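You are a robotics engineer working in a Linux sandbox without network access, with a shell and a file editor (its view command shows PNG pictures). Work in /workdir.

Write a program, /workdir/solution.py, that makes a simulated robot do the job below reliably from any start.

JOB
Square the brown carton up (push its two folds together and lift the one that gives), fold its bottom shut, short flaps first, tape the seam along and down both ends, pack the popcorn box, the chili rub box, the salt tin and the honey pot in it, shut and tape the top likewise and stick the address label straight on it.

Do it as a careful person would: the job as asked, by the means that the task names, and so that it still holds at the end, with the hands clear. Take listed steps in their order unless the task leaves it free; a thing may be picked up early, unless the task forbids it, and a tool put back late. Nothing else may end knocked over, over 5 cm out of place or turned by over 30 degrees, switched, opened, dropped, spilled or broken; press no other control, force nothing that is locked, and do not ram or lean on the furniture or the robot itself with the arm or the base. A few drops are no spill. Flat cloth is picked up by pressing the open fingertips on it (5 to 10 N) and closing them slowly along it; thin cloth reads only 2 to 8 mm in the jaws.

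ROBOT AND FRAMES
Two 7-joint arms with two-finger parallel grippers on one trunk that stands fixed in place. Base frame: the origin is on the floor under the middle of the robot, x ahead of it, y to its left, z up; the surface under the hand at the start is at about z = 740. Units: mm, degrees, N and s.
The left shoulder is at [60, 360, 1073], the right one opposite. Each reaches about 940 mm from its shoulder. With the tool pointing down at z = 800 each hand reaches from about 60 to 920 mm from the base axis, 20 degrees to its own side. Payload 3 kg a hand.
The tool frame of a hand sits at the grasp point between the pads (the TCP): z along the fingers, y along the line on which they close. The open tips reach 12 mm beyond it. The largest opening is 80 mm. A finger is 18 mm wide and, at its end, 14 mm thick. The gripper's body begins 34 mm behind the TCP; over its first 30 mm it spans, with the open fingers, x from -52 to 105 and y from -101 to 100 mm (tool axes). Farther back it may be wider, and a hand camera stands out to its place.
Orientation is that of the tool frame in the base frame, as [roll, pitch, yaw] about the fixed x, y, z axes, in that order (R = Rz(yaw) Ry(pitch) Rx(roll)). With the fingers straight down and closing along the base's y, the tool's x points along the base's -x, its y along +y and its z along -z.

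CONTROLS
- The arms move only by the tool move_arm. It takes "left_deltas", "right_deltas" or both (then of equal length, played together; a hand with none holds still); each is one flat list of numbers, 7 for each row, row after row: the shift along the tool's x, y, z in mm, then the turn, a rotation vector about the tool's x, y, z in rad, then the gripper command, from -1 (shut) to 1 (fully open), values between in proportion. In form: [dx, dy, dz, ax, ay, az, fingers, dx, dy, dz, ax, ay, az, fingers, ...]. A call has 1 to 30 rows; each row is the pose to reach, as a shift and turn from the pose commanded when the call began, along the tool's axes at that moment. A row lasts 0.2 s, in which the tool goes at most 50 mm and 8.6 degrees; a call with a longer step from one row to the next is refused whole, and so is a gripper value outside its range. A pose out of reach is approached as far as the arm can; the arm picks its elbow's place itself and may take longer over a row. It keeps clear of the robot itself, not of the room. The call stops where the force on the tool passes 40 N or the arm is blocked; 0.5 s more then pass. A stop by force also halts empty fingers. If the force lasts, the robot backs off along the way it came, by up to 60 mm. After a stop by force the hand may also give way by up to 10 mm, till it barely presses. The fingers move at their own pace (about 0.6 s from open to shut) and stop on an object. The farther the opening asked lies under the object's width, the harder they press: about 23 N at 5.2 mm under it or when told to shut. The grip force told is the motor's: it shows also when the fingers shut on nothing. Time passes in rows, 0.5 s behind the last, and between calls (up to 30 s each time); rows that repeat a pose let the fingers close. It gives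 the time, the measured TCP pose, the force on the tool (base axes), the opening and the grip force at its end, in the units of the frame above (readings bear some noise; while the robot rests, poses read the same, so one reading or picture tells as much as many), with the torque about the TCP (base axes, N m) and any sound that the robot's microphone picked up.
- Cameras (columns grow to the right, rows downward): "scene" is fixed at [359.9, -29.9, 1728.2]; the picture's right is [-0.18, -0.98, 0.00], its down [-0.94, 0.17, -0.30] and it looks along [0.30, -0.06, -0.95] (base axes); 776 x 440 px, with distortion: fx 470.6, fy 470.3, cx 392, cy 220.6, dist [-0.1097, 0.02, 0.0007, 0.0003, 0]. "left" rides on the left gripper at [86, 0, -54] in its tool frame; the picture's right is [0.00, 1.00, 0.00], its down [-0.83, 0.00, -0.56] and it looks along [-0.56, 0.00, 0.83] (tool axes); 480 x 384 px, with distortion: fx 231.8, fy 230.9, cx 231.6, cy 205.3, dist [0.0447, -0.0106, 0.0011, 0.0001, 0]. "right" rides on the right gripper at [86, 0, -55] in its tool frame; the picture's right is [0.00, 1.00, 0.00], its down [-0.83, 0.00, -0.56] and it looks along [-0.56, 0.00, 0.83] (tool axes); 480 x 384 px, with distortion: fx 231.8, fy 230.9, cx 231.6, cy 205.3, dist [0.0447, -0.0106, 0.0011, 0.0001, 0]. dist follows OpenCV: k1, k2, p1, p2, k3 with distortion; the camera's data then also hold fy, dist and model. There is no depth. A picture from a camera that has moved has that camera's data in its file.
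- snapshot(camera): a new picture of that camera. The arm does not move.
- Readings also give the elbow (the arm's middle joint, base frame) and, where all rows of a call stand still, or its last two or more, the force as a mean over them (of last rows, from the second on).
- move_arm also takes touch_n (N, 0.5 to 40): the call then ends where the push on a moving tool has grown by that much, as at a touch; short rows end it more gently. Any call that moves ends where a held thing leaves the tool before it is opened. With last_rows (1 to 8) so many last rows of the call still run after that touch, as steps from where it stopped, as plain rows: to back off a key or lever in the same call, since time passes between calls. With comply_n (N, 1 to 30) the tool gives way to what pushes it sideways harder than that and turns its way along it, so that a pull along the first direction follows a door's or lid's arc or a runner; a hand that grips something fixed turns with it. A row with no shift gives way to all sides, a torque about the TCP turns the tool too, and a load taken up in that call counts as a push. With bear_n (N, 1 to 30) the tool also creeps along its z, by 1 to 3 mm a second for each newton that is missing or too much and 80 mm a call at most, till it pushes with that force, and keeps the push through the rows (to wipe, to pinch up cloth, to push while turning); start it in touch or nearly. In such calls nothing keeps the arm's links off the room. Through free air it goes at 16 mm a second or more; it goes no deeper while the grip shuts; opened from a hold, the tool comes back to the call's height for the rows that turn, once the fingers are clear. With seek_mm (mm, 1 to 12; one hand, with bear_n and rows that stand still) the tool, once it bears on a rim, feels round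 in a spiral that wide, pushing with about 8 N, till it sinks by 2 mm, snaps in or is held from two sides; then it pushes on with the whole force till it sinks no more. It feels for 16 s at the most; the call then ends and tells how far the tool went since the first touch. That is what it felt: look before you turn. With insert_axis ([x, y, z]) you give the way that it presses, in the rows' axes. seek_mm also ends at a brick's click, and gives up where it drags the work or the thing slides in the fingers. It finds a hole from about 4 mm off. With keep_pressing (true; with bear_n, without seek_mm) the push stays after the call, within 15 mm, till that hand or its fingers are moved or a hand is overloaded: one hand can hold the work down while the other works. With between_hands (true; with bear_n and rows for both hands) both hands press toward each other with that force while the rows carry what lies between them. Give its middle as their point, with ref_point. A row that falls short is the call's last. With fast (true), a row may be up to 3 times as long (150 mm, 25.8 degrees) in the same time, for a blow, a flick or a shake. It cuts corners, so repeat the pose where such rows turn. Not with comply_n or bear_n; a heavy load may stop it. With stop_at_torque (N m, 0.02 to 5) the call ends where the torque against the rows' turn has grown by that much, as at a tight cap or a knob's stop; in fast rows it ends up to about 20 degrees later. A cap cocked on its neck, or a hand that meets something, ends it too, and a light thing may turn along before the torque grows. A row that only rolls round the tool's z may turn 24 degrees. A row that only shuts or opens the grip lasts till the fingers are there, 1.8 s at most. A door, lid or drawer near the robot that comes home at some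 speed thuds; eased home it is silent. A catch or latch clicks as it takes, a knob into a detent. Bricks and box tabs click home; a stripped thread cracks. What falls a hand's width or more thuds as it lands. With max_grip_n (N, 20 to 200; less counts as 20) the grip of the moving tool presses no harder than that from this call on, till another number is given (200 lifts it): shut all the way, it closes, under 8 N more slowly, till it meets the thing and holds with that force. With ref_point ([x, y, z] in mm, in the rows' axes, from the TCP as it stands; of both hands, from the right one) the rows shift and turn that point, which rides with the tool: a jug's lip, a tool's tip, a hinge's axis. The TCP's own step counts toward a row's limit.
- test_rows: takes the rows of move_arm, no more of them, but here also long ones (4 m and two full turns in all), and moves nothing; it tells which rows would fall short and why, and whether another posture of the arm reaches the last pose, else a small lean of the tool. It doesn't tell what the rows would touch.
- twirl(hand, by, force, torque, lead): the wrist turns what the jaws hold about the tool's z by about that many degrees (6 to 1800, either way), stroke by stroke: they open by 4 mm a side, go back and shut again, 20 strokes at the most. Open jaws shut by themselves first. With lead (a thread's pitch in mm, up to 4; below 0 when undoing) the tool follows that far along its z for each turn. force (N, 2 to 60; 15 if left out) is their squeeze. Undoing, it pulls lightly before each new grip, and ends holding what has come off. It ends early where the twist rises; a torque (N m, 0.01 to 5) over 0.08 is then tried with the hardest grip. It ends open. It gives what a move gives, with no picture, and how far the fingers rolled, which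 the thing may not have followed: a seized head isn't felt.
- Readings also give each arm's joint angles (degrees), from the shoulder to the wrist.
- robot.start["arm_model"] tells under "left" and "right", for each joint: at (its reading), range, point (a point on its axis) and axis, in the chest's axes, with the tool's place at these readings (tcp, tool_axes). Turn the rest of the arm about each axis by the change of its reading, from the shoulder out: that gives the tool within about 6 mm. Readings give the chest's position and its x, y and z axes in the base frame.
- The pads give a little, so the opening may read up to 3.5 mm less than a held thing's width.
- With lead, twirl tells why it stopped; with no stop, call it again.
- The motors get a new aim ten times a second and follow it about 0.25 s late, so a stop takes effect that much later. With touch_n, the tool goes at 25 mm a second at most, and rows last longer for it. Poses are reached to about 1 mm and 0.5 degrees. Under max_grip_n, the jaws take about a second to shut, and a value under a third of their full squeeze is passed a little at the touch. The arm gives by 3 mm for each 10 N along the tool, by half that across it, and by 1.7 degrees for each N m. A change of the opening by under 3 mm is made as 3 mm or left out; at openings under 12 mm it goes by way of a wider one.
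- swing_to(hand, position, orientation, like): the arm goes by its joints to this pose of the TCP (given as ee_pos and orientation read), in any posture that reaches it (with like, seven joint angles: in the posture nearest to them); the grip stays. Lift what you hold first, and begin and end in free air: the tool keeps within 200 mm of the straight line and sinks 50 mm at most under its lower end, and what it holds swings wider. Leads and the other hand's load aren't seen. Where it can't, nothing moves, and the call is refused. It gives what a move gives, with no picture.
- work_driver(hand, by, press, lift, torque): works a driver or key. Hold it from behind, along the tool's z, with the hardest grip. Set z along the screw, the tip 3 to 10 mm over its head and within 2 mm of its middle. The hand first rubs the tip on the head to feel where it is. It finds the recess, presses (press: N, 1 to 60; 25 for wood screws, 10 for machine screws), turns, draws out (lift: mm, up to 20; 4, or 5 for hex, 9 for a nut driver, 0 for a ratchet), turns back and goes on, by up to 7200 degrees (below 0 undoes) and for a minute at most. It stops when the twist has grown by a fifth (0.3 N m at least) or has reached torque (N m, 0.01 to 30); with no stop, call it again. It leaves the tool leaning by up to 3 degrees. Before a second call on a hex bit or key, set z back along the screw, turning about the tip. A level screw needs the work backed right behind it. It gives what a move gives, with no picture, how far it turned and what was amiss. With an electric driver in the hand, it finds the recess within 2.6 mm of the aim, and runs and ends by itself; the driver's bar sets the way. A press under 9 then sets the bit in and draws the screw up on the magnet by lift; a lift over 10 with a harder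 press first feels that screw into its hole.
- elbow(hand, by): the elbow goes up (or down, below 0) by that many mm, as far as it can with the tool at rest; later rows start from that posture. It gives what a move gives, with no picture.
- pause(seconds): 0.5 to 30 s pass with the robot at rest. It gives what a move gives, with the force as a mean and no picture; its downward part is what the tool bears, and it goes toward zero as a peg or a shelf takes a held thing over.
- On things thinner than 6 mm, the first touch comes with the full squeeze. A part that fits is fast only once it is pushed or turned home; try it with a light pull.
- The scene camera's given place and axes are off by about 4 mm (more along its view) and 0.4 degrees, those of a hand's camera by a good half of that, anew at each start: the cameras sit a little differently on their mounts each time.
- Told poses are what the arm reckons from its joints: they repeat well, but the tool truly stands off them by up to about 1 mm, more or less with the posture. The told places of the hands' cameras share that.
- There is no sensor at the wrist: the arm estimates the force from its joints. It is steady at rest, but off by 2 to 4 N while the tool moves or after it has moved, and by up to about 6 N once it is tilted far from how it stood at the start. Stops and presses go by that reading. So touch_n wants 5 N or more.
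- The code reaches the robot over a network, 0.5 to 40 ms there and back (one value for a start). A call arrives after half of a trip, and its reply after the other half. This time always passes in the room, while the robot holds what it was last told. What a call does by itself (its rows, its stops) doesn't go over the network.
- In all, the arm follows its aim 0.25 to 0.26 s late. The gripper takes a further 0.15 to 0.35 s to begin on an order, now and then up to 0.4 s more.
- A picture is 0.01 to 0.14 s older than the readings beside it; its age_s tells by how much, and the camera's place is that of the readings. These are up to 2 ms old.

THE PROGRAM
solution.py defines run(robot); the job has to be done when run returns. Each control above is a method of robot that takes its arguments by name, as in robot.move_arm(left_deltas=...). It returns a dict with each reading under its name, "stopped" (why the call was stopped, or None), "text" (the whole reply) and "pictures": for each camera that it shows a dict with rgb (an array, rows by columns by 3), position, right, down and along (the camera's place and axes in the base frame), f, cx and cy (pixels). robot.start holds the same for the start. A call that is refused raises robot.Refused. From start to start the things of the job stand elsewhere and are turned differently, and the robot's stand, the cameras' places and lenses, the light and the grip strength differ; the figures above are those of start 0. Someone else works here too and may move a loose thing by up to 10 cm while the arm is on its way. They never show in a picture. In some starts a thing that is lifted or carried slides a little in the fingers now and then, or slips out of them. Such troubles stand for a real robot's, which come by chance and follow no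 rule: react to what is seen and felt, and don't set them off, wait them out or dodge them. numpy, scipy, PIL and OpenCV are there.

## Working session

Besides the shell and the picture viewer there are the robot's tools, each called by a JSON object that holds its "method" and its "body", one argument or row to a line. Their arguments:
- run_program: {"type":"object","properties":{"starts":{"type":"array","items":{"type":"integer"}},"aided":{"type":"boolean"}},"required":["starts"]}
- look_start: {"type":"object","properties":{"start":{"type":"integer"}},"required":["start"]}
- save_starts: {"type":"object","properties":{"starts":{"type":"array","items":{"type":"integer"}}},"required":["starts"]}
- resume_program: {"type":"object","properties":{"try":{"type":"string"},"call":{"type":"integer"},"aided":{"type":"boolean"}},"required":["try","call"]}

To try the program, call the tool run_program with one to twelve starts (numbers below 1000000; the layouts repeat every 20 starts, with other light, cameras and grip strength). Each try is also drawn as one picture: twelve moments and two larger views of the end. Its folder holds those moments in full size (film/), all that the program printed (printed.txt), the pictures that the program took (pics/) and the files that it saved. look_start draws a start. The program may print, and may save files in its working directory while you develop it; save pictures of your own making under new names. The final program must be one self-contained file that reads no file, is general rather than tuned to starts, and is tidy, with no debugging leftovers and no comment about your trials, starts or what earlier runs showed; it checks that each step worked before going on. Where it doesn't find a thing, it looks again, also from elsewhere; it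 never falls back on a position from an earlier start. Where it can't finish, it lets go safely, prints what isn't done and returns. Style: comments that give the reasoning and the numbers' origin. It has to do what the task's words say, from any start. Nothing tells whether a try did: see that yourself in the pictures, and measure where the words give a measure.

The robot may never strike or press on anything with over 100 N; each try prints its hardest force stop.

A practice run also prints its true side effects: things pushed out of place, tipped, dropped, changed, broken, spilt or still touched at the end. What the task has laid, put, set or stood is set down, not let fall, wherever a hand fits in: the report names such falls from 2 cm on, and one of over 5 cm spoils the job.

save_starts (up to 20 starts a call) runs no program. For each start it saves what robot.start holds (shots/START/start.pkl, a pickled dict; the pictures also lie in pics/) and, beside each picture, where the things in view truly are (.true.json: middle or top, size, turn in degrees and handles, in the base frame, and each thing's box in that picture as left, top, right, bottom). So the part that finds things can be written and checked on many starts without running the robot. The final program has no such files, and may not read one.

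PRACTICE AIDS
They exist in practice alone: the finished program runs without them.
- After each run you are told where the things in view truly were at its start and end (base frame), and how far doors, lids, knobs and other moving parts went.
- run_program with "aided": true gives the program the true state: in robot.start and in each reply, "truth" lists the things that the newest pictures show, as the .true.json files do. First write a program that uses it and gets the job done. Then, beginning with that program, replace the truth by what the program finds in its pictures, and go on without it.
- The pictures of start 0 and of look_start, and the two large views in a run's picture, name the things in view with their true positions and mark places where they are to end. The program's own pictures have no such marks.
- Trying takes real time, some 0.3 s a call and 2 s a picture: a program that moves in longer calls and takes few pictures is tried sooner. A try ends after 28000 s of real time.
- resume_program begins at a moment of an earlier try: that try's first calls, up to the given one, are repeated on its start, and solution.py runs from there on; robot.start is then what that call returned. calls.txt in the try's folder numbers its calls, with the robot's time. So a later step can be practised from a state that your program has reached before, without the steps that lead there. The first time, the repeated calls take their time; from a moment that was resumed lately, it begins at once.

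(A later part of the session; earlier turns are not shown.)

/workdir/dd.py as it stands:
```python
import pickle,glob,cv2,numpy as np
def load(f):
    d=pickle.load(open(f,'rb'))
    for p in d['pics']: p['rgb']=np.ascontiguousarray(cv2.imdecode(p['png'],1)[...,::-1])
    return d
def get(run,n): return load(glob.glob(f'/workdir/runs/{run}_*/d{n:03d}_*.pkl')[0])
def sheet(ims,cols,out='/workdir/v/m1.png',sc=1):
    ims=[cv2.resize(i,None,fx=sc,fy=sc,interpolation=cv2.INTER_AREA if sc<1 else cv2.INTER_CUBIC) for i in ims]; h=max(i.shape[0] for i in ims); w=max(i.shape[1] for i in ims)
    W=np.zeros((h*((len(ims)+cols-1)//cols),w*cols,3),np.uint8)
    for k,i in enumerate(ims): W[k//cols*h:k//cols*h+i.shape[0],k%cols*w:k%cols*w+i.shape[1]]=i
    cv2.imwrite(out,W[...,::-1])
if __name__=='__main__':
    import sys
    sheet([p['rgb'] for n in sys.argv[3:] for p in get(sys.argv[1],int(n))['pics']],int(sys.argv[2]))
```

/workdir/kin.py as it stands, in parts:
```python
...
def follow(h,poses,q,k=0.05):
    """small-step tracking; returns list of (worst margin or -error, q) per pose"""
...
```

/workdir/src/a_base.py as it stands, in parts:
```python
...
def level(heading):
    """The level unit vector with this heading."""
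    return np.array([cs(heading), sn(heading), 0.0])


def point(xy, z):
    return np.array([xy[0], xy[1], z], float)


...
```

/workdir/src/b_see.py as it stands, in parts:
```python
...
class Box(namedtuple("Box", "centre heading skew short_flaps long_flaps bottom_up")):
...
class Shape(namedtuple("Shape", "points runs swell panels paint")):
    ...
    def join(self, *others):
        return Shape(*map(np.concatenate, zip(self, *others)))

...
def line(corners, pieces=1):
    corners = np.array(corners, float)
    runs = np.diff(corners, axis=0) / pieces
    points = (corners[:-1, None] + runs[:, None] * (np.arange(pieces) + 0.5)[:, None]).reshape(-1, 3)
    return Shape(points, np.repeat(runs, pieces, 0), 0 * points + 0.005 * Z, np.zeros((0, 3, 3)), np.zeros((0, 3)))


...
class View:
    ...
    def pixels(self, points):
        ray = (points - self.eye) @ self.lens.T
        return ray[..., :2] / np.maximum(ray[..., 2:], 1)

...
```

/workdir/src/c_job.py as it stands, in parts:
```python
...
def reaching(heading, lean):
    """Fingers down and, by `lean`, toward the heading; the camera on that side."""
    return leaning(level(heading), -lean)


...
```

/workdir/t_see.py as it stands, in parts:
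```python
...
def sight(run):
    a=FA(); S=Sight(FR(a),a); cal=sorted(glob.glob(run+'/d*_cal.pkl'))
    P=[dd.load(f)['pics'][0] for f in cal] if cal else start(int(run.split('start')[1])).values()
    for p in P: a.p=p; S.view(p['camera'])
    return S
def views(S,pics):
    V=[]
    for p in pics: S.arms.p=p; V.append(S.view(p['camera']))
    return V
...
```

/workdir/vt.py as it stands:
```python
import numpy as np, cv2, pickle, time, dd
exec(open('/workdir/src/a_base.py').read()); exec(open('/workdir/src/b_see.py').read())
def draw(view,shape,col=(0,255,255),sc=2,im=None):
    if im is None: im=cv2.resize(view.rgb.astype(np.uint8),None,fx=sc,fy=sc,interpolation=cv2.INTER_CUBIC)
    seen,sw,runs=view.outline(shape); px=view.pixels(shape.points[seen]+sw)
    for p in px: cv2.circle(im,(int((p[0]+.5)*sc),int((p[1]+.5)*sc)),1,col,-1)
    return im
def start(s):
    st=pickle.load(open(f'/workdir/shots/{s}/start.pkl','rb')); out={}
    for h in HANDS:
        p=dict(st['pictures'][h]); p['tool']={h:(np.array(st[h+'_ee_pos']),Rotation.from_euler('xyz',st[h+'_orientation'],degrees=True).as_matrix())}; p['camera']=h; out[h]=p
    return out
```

View /workdir/v/m1.png

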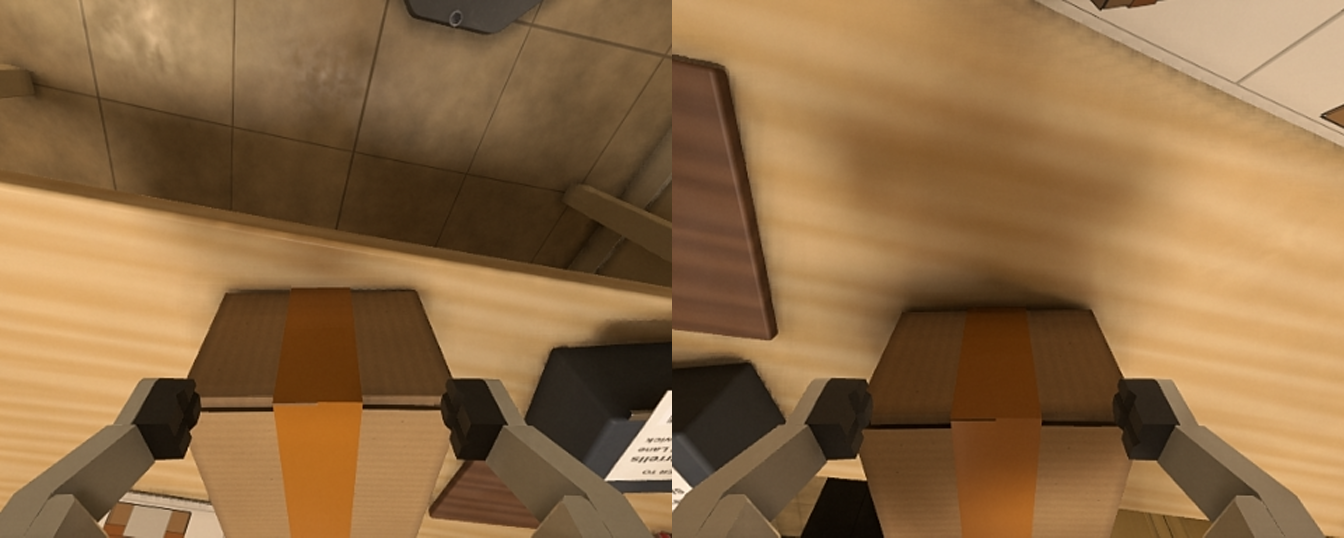

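```bash
cd /workdir && ls runs/065_start43/film; python - <<'E'
import dd,glob,cv2,numpy as np
from vt import *
from t_see import sight,views
ims=[]
for run,n in (('065_start43',35),('065_start53',35)):
    f=glob.glob(f'runs/{run}/d{n:03d}*')[0]; d=dd.load(f); print(f,d['true']); S=sight('runs/'+run); V=views(S,d['pics']); b=Box(*d['true'])
    for v,end in zip(V,(1,-1)):
        e=level(b.heading)*end; a=level(b.heading+90)
        U,W=np.meshgrid(np.arange(-90,90,.5),np.arange(860,730,-.5))
        P=point(b.centre,0)+e*112+U[...,None]*a+W[...,None]*Z
        px=v.pixels(P).astype(np.float32); im=cv2.remap(v.rgb,px[...,0],px[...,1],cv2.INTER_CUBIC).clip(0,255).astype(np.uint8)
        im=np.clip(im*1.6,0,255).astype(np.uint8)
        for z in range(740,860,10): cv2.line(im,(0,(860-z)*2),(12,(860-z)*2),(0,255,255)); cv2.putText(im,str(z-740),(14,(860-z)*2+3),0,.3,(0,255,255))
        ims.append(im)
dd.sheet(ims,4)
E
```

```text
00_0s.png
01_26s.png
02_64s.png
03_91s.png
04_121s.png
05_169s.png
06_240s.png
07_300s.png
08_374s.png
09_467s.png
10_647s.png
11_740s.png
runs/065_start43/d035_box.pkl (array([ 599.61133402, -238.94322652]), np.float64(55.0), np.float64(1.0), (-0.0, -0.0), (-72.9, -72.0), False)
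runs/065_start53/d035_box.pkl (array([ 598.39088816, -238.26821243]), np.float64(55.0), np.float64(0.7000000000000028), (-0.0, 0.0), (-72.4, -72.2), False)
```

View /workdir/v/m1.png

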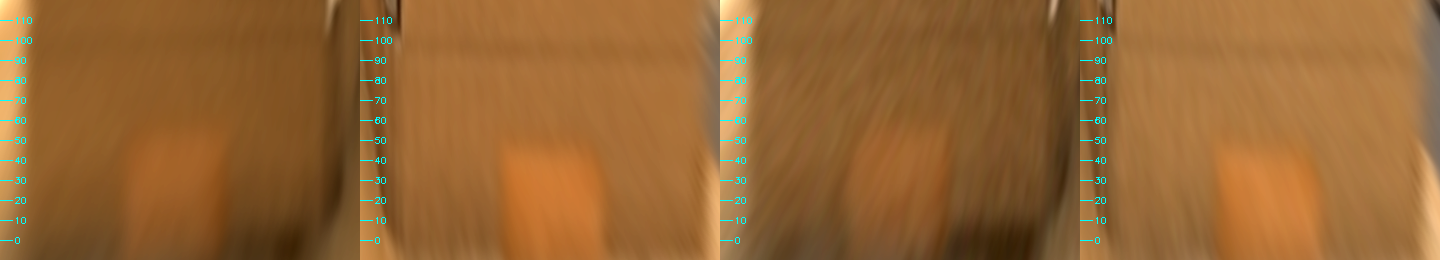

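```bash
cd /workdir && ls v | head -60 | tr '\n' ' '; ls pics | head; python - <<'E'
import dd,glob,cv2,numpy as np
from vt import *
from t_see import sight,views
best=[]
for f in glob.glob('runs/065_start*/d*_box.pkl')+glob.glob('runs/065_start*/d*_good.pkl')+glob.glob('runs/065_start*/d*_mark.pkl'):
    d=pickle.load(open(f,'rb'))
    for k,p in enumerate(d['pics']):
        t=p['truth'].get('carton leaflet')
        if t: b=t['box']; best.append(((b[2]-b[0])*(b[3]-b[1]),f,k,b,t))
best.sort(key=lambda x:-x[0])
for b in best[:5]: print(b)
E
```

```text
a1.png a2.png leaf.png m1.png m2.png s0.png s1.png s2.png s3.png sheet0.png sheet12.png sheet18.png sheet6.png t_good.pkl 
```

View /workdir/v/leaf.png

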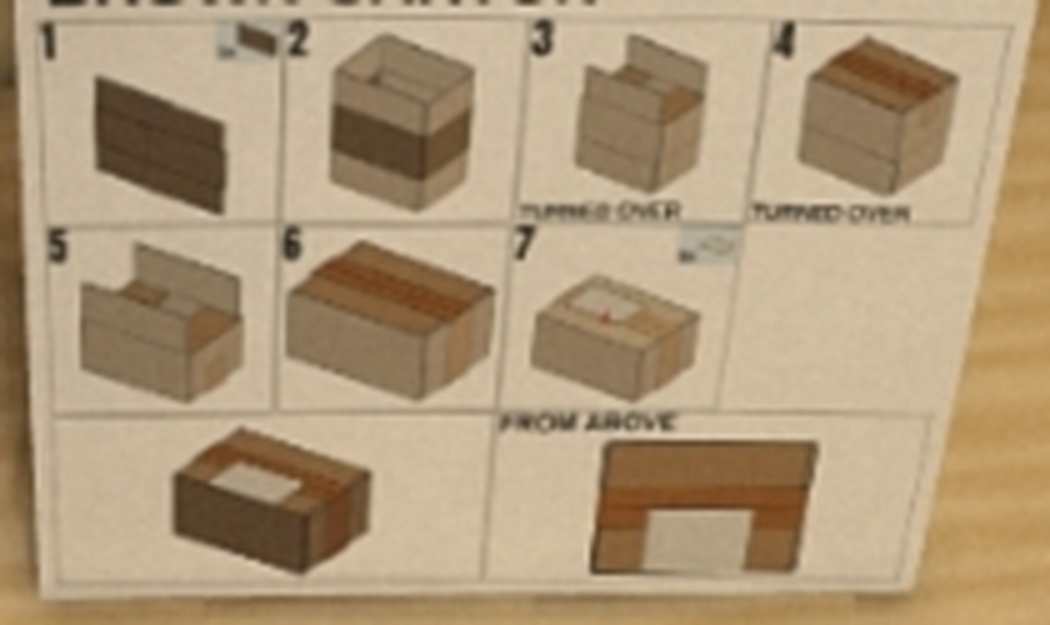

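```bash
cd /workdir && export OMP_NUM_THREADS=1 && cat kin.py | head -90; cat fake.py; cat t_all.py
```

```text
import numpy as np, pickle
from scipy.spatial.transform import Rotation as Rot
M=pickle.load(open('/workdir/shots/14/start.pkl','rb'))['arm_model']; CH=np.array([0,0,1073.])
for m in M.values():
    for k in('axis','point','at','range','tcp','tool_axes'): m[k]=np.array(m[k],float)
    m['axis']/=np.linalg.norm(m['axis'],axis=1)[:,None]
    m['K']=np.array([[[0,-a[2],a[1]],[a[2],0,-a[0]],[-a[1],a[0],0]] for a in m['axis']]); m['K2']=m['K']@m['K']
I3=np.eye(3)
def fk(h,q,full=False):
    m=M[h]; R=I3; t=np.zeros(3); pts=[]; ax=[]
    a=np.radians(q-m['at']); Rs=I3+np.sin(a)[:,None,None]*m['K']+(1-np.cos(a))[:,None,None]*m['K2']
    for i in range(7):
        p=m['point'][i]; w=R@p+t; pts.append(w); ax.append(R@m['axis'][i])
        R=R@Rs[i]; t=w-R@p
    P=R@m['tcp']+t+CH; Q=R@m['tool_axes'].T
    return (P,Q,np.array(pts)+CH,np.array(ax)) if full else (P,Q)
def rv(R):
    v=np.array([R[2,1]-R[1,2],R[0,2]-R[2,0],R[1,0]-R[0,1]])/2; s=np.linalg.norm(v); c=(np.trace(R)-1)/2
    return v*(np.arctan2(s,c)/s) if s>1e-9 else v
def ik(h,p,R,q0=None,it=60,k=0.15):
    m=M[h]; lo,hi=m['range'].T; q=np.array(m['at'] if q0 is None else q0,float); mid=(lo+hi)/2; half=(hi-lo)/2
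    for i in range(it):
        P,Q,pts,ax=fk(h,q,True); e=np.r_[p-P,200*rv(R@Q.T)]; n=np.linalg.norm(e)
        J=np.vstack([np.cross(ax,P-pts).T,200*ax.T]); Ji=J.T@np.linalg.inv(J@J.T+100*np.eye(6))
        g=-k*((q-mid)/half)**5 if i<it-6 else np.zeros(7)
        dq=Ji@(e*min(1,80/(n+1e-9)))+(np.eye(7)-Ji@J)@g
        q=np.clip(q+np.degrees(dq),lo,hi)
    return q,n
def margin(h,q):
    lo,hi=M[h]['range'].T; return np.minimum(q-lo,hi-q).min()
def _hand():
    S=[]
    for y in(-78,-52,-26,0,26,52,78):
        for z in(-60,-84): S.append([0,y,z,31])
    for y in(-47,47): S+= [[0,y,2,12],[0,y,-18,15]]
    S+=[[-38,0,-58,18],[-38,0,-76,18],[92,0,-67,24],[66,0,-80,12],[45,0,-95,14]]
    S+=[[0,0,z,r] for z,r in((-125,48),(-160,50),(-200,50),(-245,50))]
    return np.array(S,float)
HAND=_hand()
def spheres(h,q):
    P,Q,pts,ax=fk(h,q,True); S=[np.c_[P+HAND[:,:3]@Q.T,HAND[:,3]]]
    sh,el=pts[1],pts[3]
    a5=ax[4]; n=np.cross(ax[4],ax[5]); t=((pts[5]-pts[4])@np.cross(ax[5],n))/(a5@np.cross(ax[5],n)); wr=pts[4]+t*a5
    for a,b,r in((sh,el,70),(el,wr+(el-wr)*.45,60)):
        S.append(np.c_[np.linspace(a,b,9),np.full(9,r)])
    S.append(np.c_[[wr-ax[5]*70,wr-ax[5]*35,wr,wr-ax[5]*75+(el-wr)*.2],[50,50,50,35]])
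    return np.vstack(S)
def clear(ql,qr):
    A,B=spheres('left',ql),spheres('right',qr); D=np.linalg.norm(A[:,None,:3]-B[None,:,:3],axis=2)-A[:,None,3]-B[None,:,3]
    i,j=np.unravel_index(D.argmin(),D.shape); return D[i,j],i,j
from scipy.spatial.transform import Slerp
def sim(h,poses,q,step=30):
    q=np.array(q,float); a=fk(h,q); out=[]
    for b in poses:
        n=int(max(1,np.linalg.norm(b[0]-a[0])/step,np.degrees(np.linalg.norm(rv(b[1]@a[1].T)))/6)); sl=Slerp([0,1],Rot.from_matrix([a[1],b[1]])); w=999; E=0; q4=999
        for t in np.linspace(0,1,n+1)[1:]:
            q,e=ik(h,a[0]+(b[0]-a[0])*t,sl(t).as_matrix(),q,it=8); w=min(w,margin(h,q)); E=max(E,e); q4=min(q4,q[3])
        out.append(f'm{w:.0f} e{E:.0f} q4>{q4:.0f} {np.round(q).astype(int).tolist()}'); a=b
    return out
def follow(h,poses,q,k=0.05):
    """small-step tracking; returns list of (worst margin or -error, q) per pose"""
    q=np.array(q,float); a=fk(h,q); out=[]
    for b in poses:
        n=int(max(1,np.linalg.norm(b[0]-a[0])/25,np.degrees(Rot.from_matrix(b[1]@a[1].T).magnitude())/5)); sl=Slerp([0,1],Rot.from_matrix([a[1],b[1]])); w=999
        for t in np.linspace(0,1,n+1)[1:]:
            p=a[0]+(b[0]-a[0])*t; R=sl(t).as_matrix(); q,e=step(h,p,R,q,k); w=min(w,margin(h,q) if e<3 else -e)
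        out.append((w,q)); a=b
    return out
def step(h,p,R,q,k):
    m=M[h]; lo,hi=m['range'].T; mid=(lo+hi)/2; half=(hi-lo)/2
    for i in range(8):
        P,Q,pts,ax=fk(h,q,True); e=np.r_[p-P,200*rv(R@Q.T)]; n=np.linalg.norm(e)
        if i>1 and n<0.5: break
        J=np.vstack([np.cross(ax,P-pts).T,200*ax.T]); Ji=J.T@np.linalg.inv(J@J.T+200*np.eye(6))
        g=-k*((q-mid)/half)**5*(i<2)
        dq=Ji@e+(np.eye(7)-Ji@J)@g; dq*=min(1,0.15/np.abs(dq).max())
        q=np.clip(q+np.degrees(dq),lo,hi)
    return q,n
def options(h,p,R,n=30,seed=0):
    rng=np.random.default_rng(seed); lo,hi=M[h]['range'].T; out=[]
    for i in range(n):
        q=lo+(hi-lo)*(0.15+0.7*rng.random(7))
        for j in range(14): q,e=step(h,p,R,q,0.3)
        q,e=step(h,p,R,q,0)
        if e<1 and all(np.abs(q-o).max()>25 for o in out): out.append(q)
    return sorted(out,key=lambda q:-margin(h,q))
"""kinematic dry run of the job: joint margins and arm-arm clearance per step"""
import sys,pickle,traceback,numpy as np,kin
src=''.join(open('/workdir/src/'+f).read() for f in('a_base.py','b_see.py','c_job.py'))
def load(src=src):
    G={}; exec(compile(src,'prog','exec'),G); return G
K=0.05
def track(h,p,R,q): return kin.step(h,p,R,q,K)
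def dry(G,steps,start=0,fold=(647,-91.4),yaw=-108,gun=(620,-577,0),label=(541,80,-11),board=(752,94,1),state=None,verbose=True,off=(0,0,0),q0=None):
    Arms,Job,Sight,Thing=G['Arms'],G['Job'],G['Sight'],G['Thing']
    s0=pickle.load(open(f'/workdir/shots/{start}/start.pkl','rb')); Q={h:np.array(s0[h+'_joint angles']) for h in('left','right')}; R={}
    if q0: Q={h:np.array(v,float) for h,v in q0.items()}
    A=np.array; OBS={'feeder':(A([*(A(label[:2])+25*G['level'](label[2])[:2]),777.5]),A([59,60,37.5]),label[2]),'table':(A([900,0,720]),A([420,1000,20]),0),
      'goods':(A([*board[:2],769]),A([80,92,24]),board[2]),'gun':(A([*(G['GUN_REST'].xy+[39,18]),769]),A([153,62,29]),0),'leaf':(A([930,-290,800]),A([45,200,60]),0)}
    def where():
        f=[f for f in traceback.extract_stack() if f.filename=='prog' and f.name not in('go','<genexpr>','feel','shift','grip','swing')][-1]; return f.name
    def note(e):
        r=R.setdefault(where(),[999,None,999,None,999,None]); c=kin.clear(Q['left'],Q['right'])
        if c[0]<r[0]: r[0],r[1]=c[0],(int(c[1]),int(c[2]))
        for h in Q:
            S=kin.spheres(h,Q[h])
            for nm,(cen,half,yw) in OBS.items():
                if (nm=='feeder' and 'label' in where()) or (nm=='gun' and('gun' in where() or 'tape' in where())): continue
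                k=[i for i in range(len(S)) if not(14<=i<18 and nm in('table','goods'))]
                d=np.abs((S[k,:3]-cen)@G['turned'](G['Z'],yw))-half; d=np.linalg.norm(np.maximum(d,0),axis=1)+np.minimum(d.max(1),0)-S[k,3]
                if d.min()<r[4]: r[4],r[5]=d.min(),f'{h[0]}{k[d.argmin()]}{nm}'
            lo,hi=kin.M[h]['range'].T; d=np.minimum(Q[h]-lo,hi-Q[h]); d[3]=min(d[3],Q[h][3]-25); m=d.min() if e.get(h,0)<3 else -e[h]
            if m<r[2]: r[2],r[3]=m,f'{h[0]}{d.argmin()+1}'
    T=[0]
    def play(self,paths,options):
        n=len(next(iter(paths.values()))); T[0]+=0.2*n+0.6
        for k in range(n):
            e={}
            for h,P in paths.items(): Q[h],e[h]=track(h,*P[k],Q[h]); self.aim[h]=P[k]
            if k%2==0 or k==n-1: note(e)
        if options.get('touch_n')==6:
            p,Rr=self.aim['left']; self.aim['left']=(p+[0,0,0],Rr)
        return options.get('touch_n')==6
    def swing(self,h,pose,like):
        q=np.array(like,float)
        for i in range(12): q,e=kin.step(h,*pose,q,0)
        a=Q[h]; T[0]+=1+np.abs(q-a).max()/50
        for t in np.linspace(0,1,8): Q[h]=a+(q-a)*t; note({h:e})
        self.aim[h]=pose
    def init(self,robot): self.aim={h:kin.fk(h,Q[h]) for h in Q}; self.opening={}
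    def feel(self,station,depths,push,enough):
        d=depths[min(3,len(depths)-1)]; self.go(station(depths[0]),step=6); self.go(station(d),step=3); T[0]+=2; return d
    def grip(self,h,o):
        T[0]+=1.6; f=sys._getframe(1); w=where()
        return 22 if 'gun' in w else G['GOODS'][f.f_locals['name']].width-1.5 if 'name' in f.f_locals else 0.7 if 'label' in w else 3
    def wait(self,s): T[0]+=s
    Arms.__init__,Arms.play,Arms.swing,Arms.feel,Arms.grip,Arms.wait=init,play,swing,feel,grip,wait
    Arms.joints=lambda self,h:Q[h]; Arms.pose=lambda self,h:self.aim[h]; Arms.force=lambda self,h:np.zeros(3)
    Sight.view=lambda s,c:type('V',(),{'shows':lambda s,c,p:np.ones(len(p),bool)})()
    class Snd(list):
        def clear(s): pass
    Arms.sounds=Snd(['rip','snap']); Arms.width=lambda s,h:80
    n={'s':0}
    def sleeve(s,p,e):
        n['s']+=1
        if verbose>1: print('     q',Q['left'].round(),Q['right'].round())
        return e._replace(fold=np.array(fold,float),yaw=yaw) if n['s']==1 and not state else e
    def box(s,p,e):
        if verbose>1: print('     q',Q['left'].round(),Q['right'].round())
        return e._replace(centre=e.centre+off[:2],heading=e.heading+off[2]) if any(e.centre is G.get(k) for k in('STAND_AT','PACK_AT','TAPE_AT')) else e
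    Sight.sleeve,Sight.box=sleeve,box; Sight.still_there=lambda *a:True
    Sight.gun=lambda s,p,e: e if e.xy[1]<-650 or n['s'] else Thing(np.array(gun[:2],float),gun[2])
    offs={'popcorn box':(-48,-53),'chili rub box':(-48,53),'salt tin':(48,-50),'honey pot':(48,50)}
    Sight.gun_sag=lambda s:0; Sight.good=lambda s,p,name,e,r: G['Lying'](np.array(board[:2])+(G['turned'](G['Z'],board[2])@[*offs[name],0])[:2],board[2],752,G['GOODS'][name])
    Sight.label=lambda s,p,e,z: Thing(np.array(label[:2],float),label[2]) if z<820 else Thing(e.xy+36*G['level'](e.yaw+90)[:2],e.yaw)
    j=Job(None); j.gun_home=Thing(np.array(gun[:2],float),gun[2])
    if state: state(j,G)
    out=[]
    for i in steps:
        nm,s=j.steps()[i]; R.clear(); s(); out.append((nm,dict(R)))
        if verbose: print(i,f't={T[0]:.0f}',' | '.join(f'{k} c{v[0]:.0f}{v[1] if v[0]<25 else ""} m{v[2]:.0f}{v[3]}'+(f' o{v[4]:.0f}{v[5]}' if v[4]<25 else '') for k,v in R.items()))
    return out,Q
if __name__=='__main__':
    dry(load(),range(18)); dry(load(),range(18),start=5,fold=(745,-88),yaw=-126,label=(513,25,14),board=(760,75,-14))
from fake import *
import json,glob,dev
def layout(i):
    T={}
    for f in glob.glob(f'/workdir/shots/{i}/pics/*.true.json'):
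        for t in json.load(open(f))['things']: T[t['name']]=t
    A,y,_=dev.t_sleeve(T); k=dict(start=i,fold=A,yaw=y)
    if 'address label' in T: l=dev.t_thing(T,'address label'); k['label']=(*l[0],l[1])
    g=[T[n] for n in('popcorn box','chili rub box') if n in T]
    if g:
        yw=g[0]['yaw']+90; o=(48,53) if g[0]['name'][0]=='p' else (48,-53); k['board']=(*(np.array(g[0]['centre'])+o[0]*dev.hd(yw)+o[1]*dev.hd(yw+90))[:2],yw)
    return k
if __name__=='__main__':
    W={}
    for i in range(20):
        k=layout(i); o,_=dry(load(),range(18),verbose=0,**k)
        for n,(nm,R) in enumerate(o):
            for f,v in R.items():
                w=W.setdefault((n,f),[(999,),(999,),(999,)])
                for j in range(3): w[j]=min(w[j],(round(v[2*j]),str(v[2*j+1]),i))
    for k,w in W.items():
        if w[0][0]<30 or w[1][0]<20 or w[2][0]<20: print(k,w)
```

```bash
cd /workdir && export OMP_NUM_THREADS=1 && python - <<'E'
from fake import *
import dd,glob
G=load(); reaching=G['reaching']; point=G['point']
print(kin.M['left']['range'].round())
for n in (19,20,21,22,23,35,37): 
    d=pickle.load(open(glob.glob(f'runs/065_start41/d{n:03d}*')[0],'rb')); print(n,d['kind'],d['pics'][-1]['q']['left'].round())
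q0=pickle.load(open(glob.glob('runs/065_start41/d023*')[0],'rb'))['pics'][0]['q']['left']
for xy in ((700,30),(810,120),(800,0),(720,-60),(722,-126),(780,-100),(820,-100),(780,-180),(640,-60)):
    row=[]
    for yaw in (-155,-135,-110,-90,-75,-55,-35,-15,0,25,45):
        lean=max(12,(np.linalg.norm(np.array(xy)-(60,360))-785)/4.2)
        o=kin.follow('left',[(point(xy,z),reaching(yaw,lean)) for z in (950,775,990)]+[(np.array([625,-258.,990]),reaching(-35,20))],q0)
        row.append(f'{yaw}:{min(x[0] for x in o):.0f}')
    print(xy,round(lean),' '.join(row))
E
```

```text
[[-164.  164.]
 [ -99.   99.]
 [-164.  164.]
 [   6.  174.]
 [-164.  164.]
 [ -33.  179.]
 [-209.  119.]]
19 good [  22.   32.   10.   90.  -17.   47. -140.]
20 good [  21.   42.    8.   93.  -17.   36. -144.]
21 good [  22.   50.    7.   91.  -20.   30. -142.]
22 mark [  38.   53.   18.   58.  -25.   50. -155.]
23 good [  22.   31.   10.   91.  -17.   47. -140.]
35 good [  17.   32.   16.   90.  -21.   48. -138.]
37 good [  16.   32.   17.   90.  -22.   48. -137.]
(700, 30) 12 -155:-263 -135:-190 -110:-95 -90:-29 -75:-13 -55:9 -35:30 -15:46 0:47 25:47 45:47
(810, 120) 12 -155:-348 -135:-275 -110:-172 -90:-92 -75:-43 -55:-5 -35:18 -15:37 0:37 25:36 45:34
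(800, 0) 12 -155:-331 -135:-262 -110:-174 -90:-100 -75:-41 -55:5 -35:26 -15:27 0:26 25:21 45:-9
(720, -60) 12 -155:-290 -135:-209 -110:-109 -90:-37 -75:-12 -55:14 -35:35 -15:38 0:37 25:36 45:33
(722, -126) 12 -155:-294 -135:-225 -110:-135 -90:-54 -75:-10 -55:17 -35:27 -15:27 0:25 25:15 45:-13
(780, -100) 17 -155:-333 -135:-265 -110:-178 -90:-106 -75:-47 -55:-5 -35:13 -15:-4 0:-9 25:-21 45:-34
(820, -100) 25 -155:-357 -135:-292 -110:-207 -90:-137 -75:-82 -55:-20 -35:-16 -15:-18 0:-24 25:-40 45:-58
(780, -180) 27 -155:-345 -135:-280 -110:-196 -90:-125 -75:-70 -55:-25 -35:-22 -15:-363 0:-34 25:-53 45:-73
(640, -60) 12 -155:-230 -135:-156 -110:-60 -90:-15 -75:0 -55:19 -35:40 -15:47 0:47 25:47 45:47
```

```bash
cd /workdir && grep -H 'left the tool' runs/06[3-5]*/log.txt | grep STOP | cut -c1-130; cat x3.py | head -50
```

```text
runs/063_start41/log.txt:   [17] lay_gun:579 STOP stopped in row 13 (right hand): the held thing left the tool; the commanded pose
runs/063_start41/log.txt:   [77] take_good:889 STOP stopped in row 7 (left hand): the held thing left the tool; the commanded pose
runs/063_start46/log.txt:   [77] take_good:889 STOP stopped in row 4 (left hand): the held thing left the tool; the commanded pose
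runs/063_start47/log.txt:   [13] gun:1086 STOP stopped in row 4 (right hand): the held thing left the tool; the commanded pose is 
runs/063_start47/log.txt:   [43] take_good:889 STOP stopped in row 8 (left hand): the held thing left the tool; the commanded pose
runs/064_start41/log.txt:   [58] gun:1087 STOP stopped in row 8 (right hand): the held thing left the tool; the commanded pose is 
runs/064_start41/log.txt:   [150] good:1096 STOP stopped in row 4 (left hand): the held thing left the tool; the commanded pose is
runs/064_start46/log.txt:   [315] good:1096 STOP stopped in row 4 (left hand): the held thing left the tool; the commanded pose is
runs/065_start41/log.txt:   [245] stow_good:1001 STOP stopped in row 4 (left hand): the held thing left the tool; the commanded po
runs/065_start46/log.txt:   [107] take_gun:663 STOP stopped in row 3 (right hand): the held thing left the tool; the commanded pos
runs/065_start47/log.txt:   [235] take_gun:663 STOP stopped in row 3 (right hand): the held thing left the tool; the commanded pos
runs/065_start48/log.txt:   [385] take_good:990 STOP stopped in row 5 (left hand): the held thing left the tool; the commanded pos
def experiment(robot):
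    j=Job(robot); a=j.arms
    def inhand(h,name,tag):
        p=j.sight.picture(h); T=p['truth']; o,R=a.pose(h); dev.SAVE('hand',[p],tag=tag,name=name,T=T,width=a.width(h))
        t=T.get(name); dev.log('     ',tag,name,'w',a.width(h),t and (dev.fmt(R.T@(t['centre']-o)),t['centre'],t.get('yaw'),t.get('tilt')))
    def guard(f,h,name):
        try: f()
        except Trouble as e:
            dev.log('TROUBLE',name,str(e)[:300],'| pose',dev.fmt(a.pose(h)[0]),'w',a.width(h),a.sounds); dev.log(a.now['text'][:600]); a.wait(1); inhand(h,name,'after')
            T={t['name']:t for t in robot.snapshot(camera='scene')['truth']}; dev.log('     scene',T.get(name)); j.let_go(); inhand(h,name,'up')
    def gun():
        j.take_gun(); home=j.gun; a.shift(right=230*Z)
        carry={"right":(np.array([520.,-560,1100]),DOWN)}
        a.go(carry,{"right":(np.array([520.,-450,1150]),frame(Y,Z))}); inhand('right','red tape gun','hang')
        a.go(carry); j.lay_gun(home,1000); a.go(RIGHT_ASIDE)
    def good(name):
        j.take_good(name); top=a.aim['left']
        a.go({'left':(np.array([620.,-200,990]),frame(level(-35)*sn(18)-Z*cs(18),level(-35)))},{'left':top}); inhand('left',name,'back')
        low=top[0]+40*X; low[2]=BOARD+GOODS[name].height-4
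        a.go({'left':(low+10*Z,top[1])},step=30); a.go({'left':(low,top[1])},step=5); a.grip('left',80); a.shift(left=100*Z)
    j.see_sleeve()
    guard(gun,'right','red tape gun')
    for name in PACKING: guard(lambda: good(name),'left',name)
```

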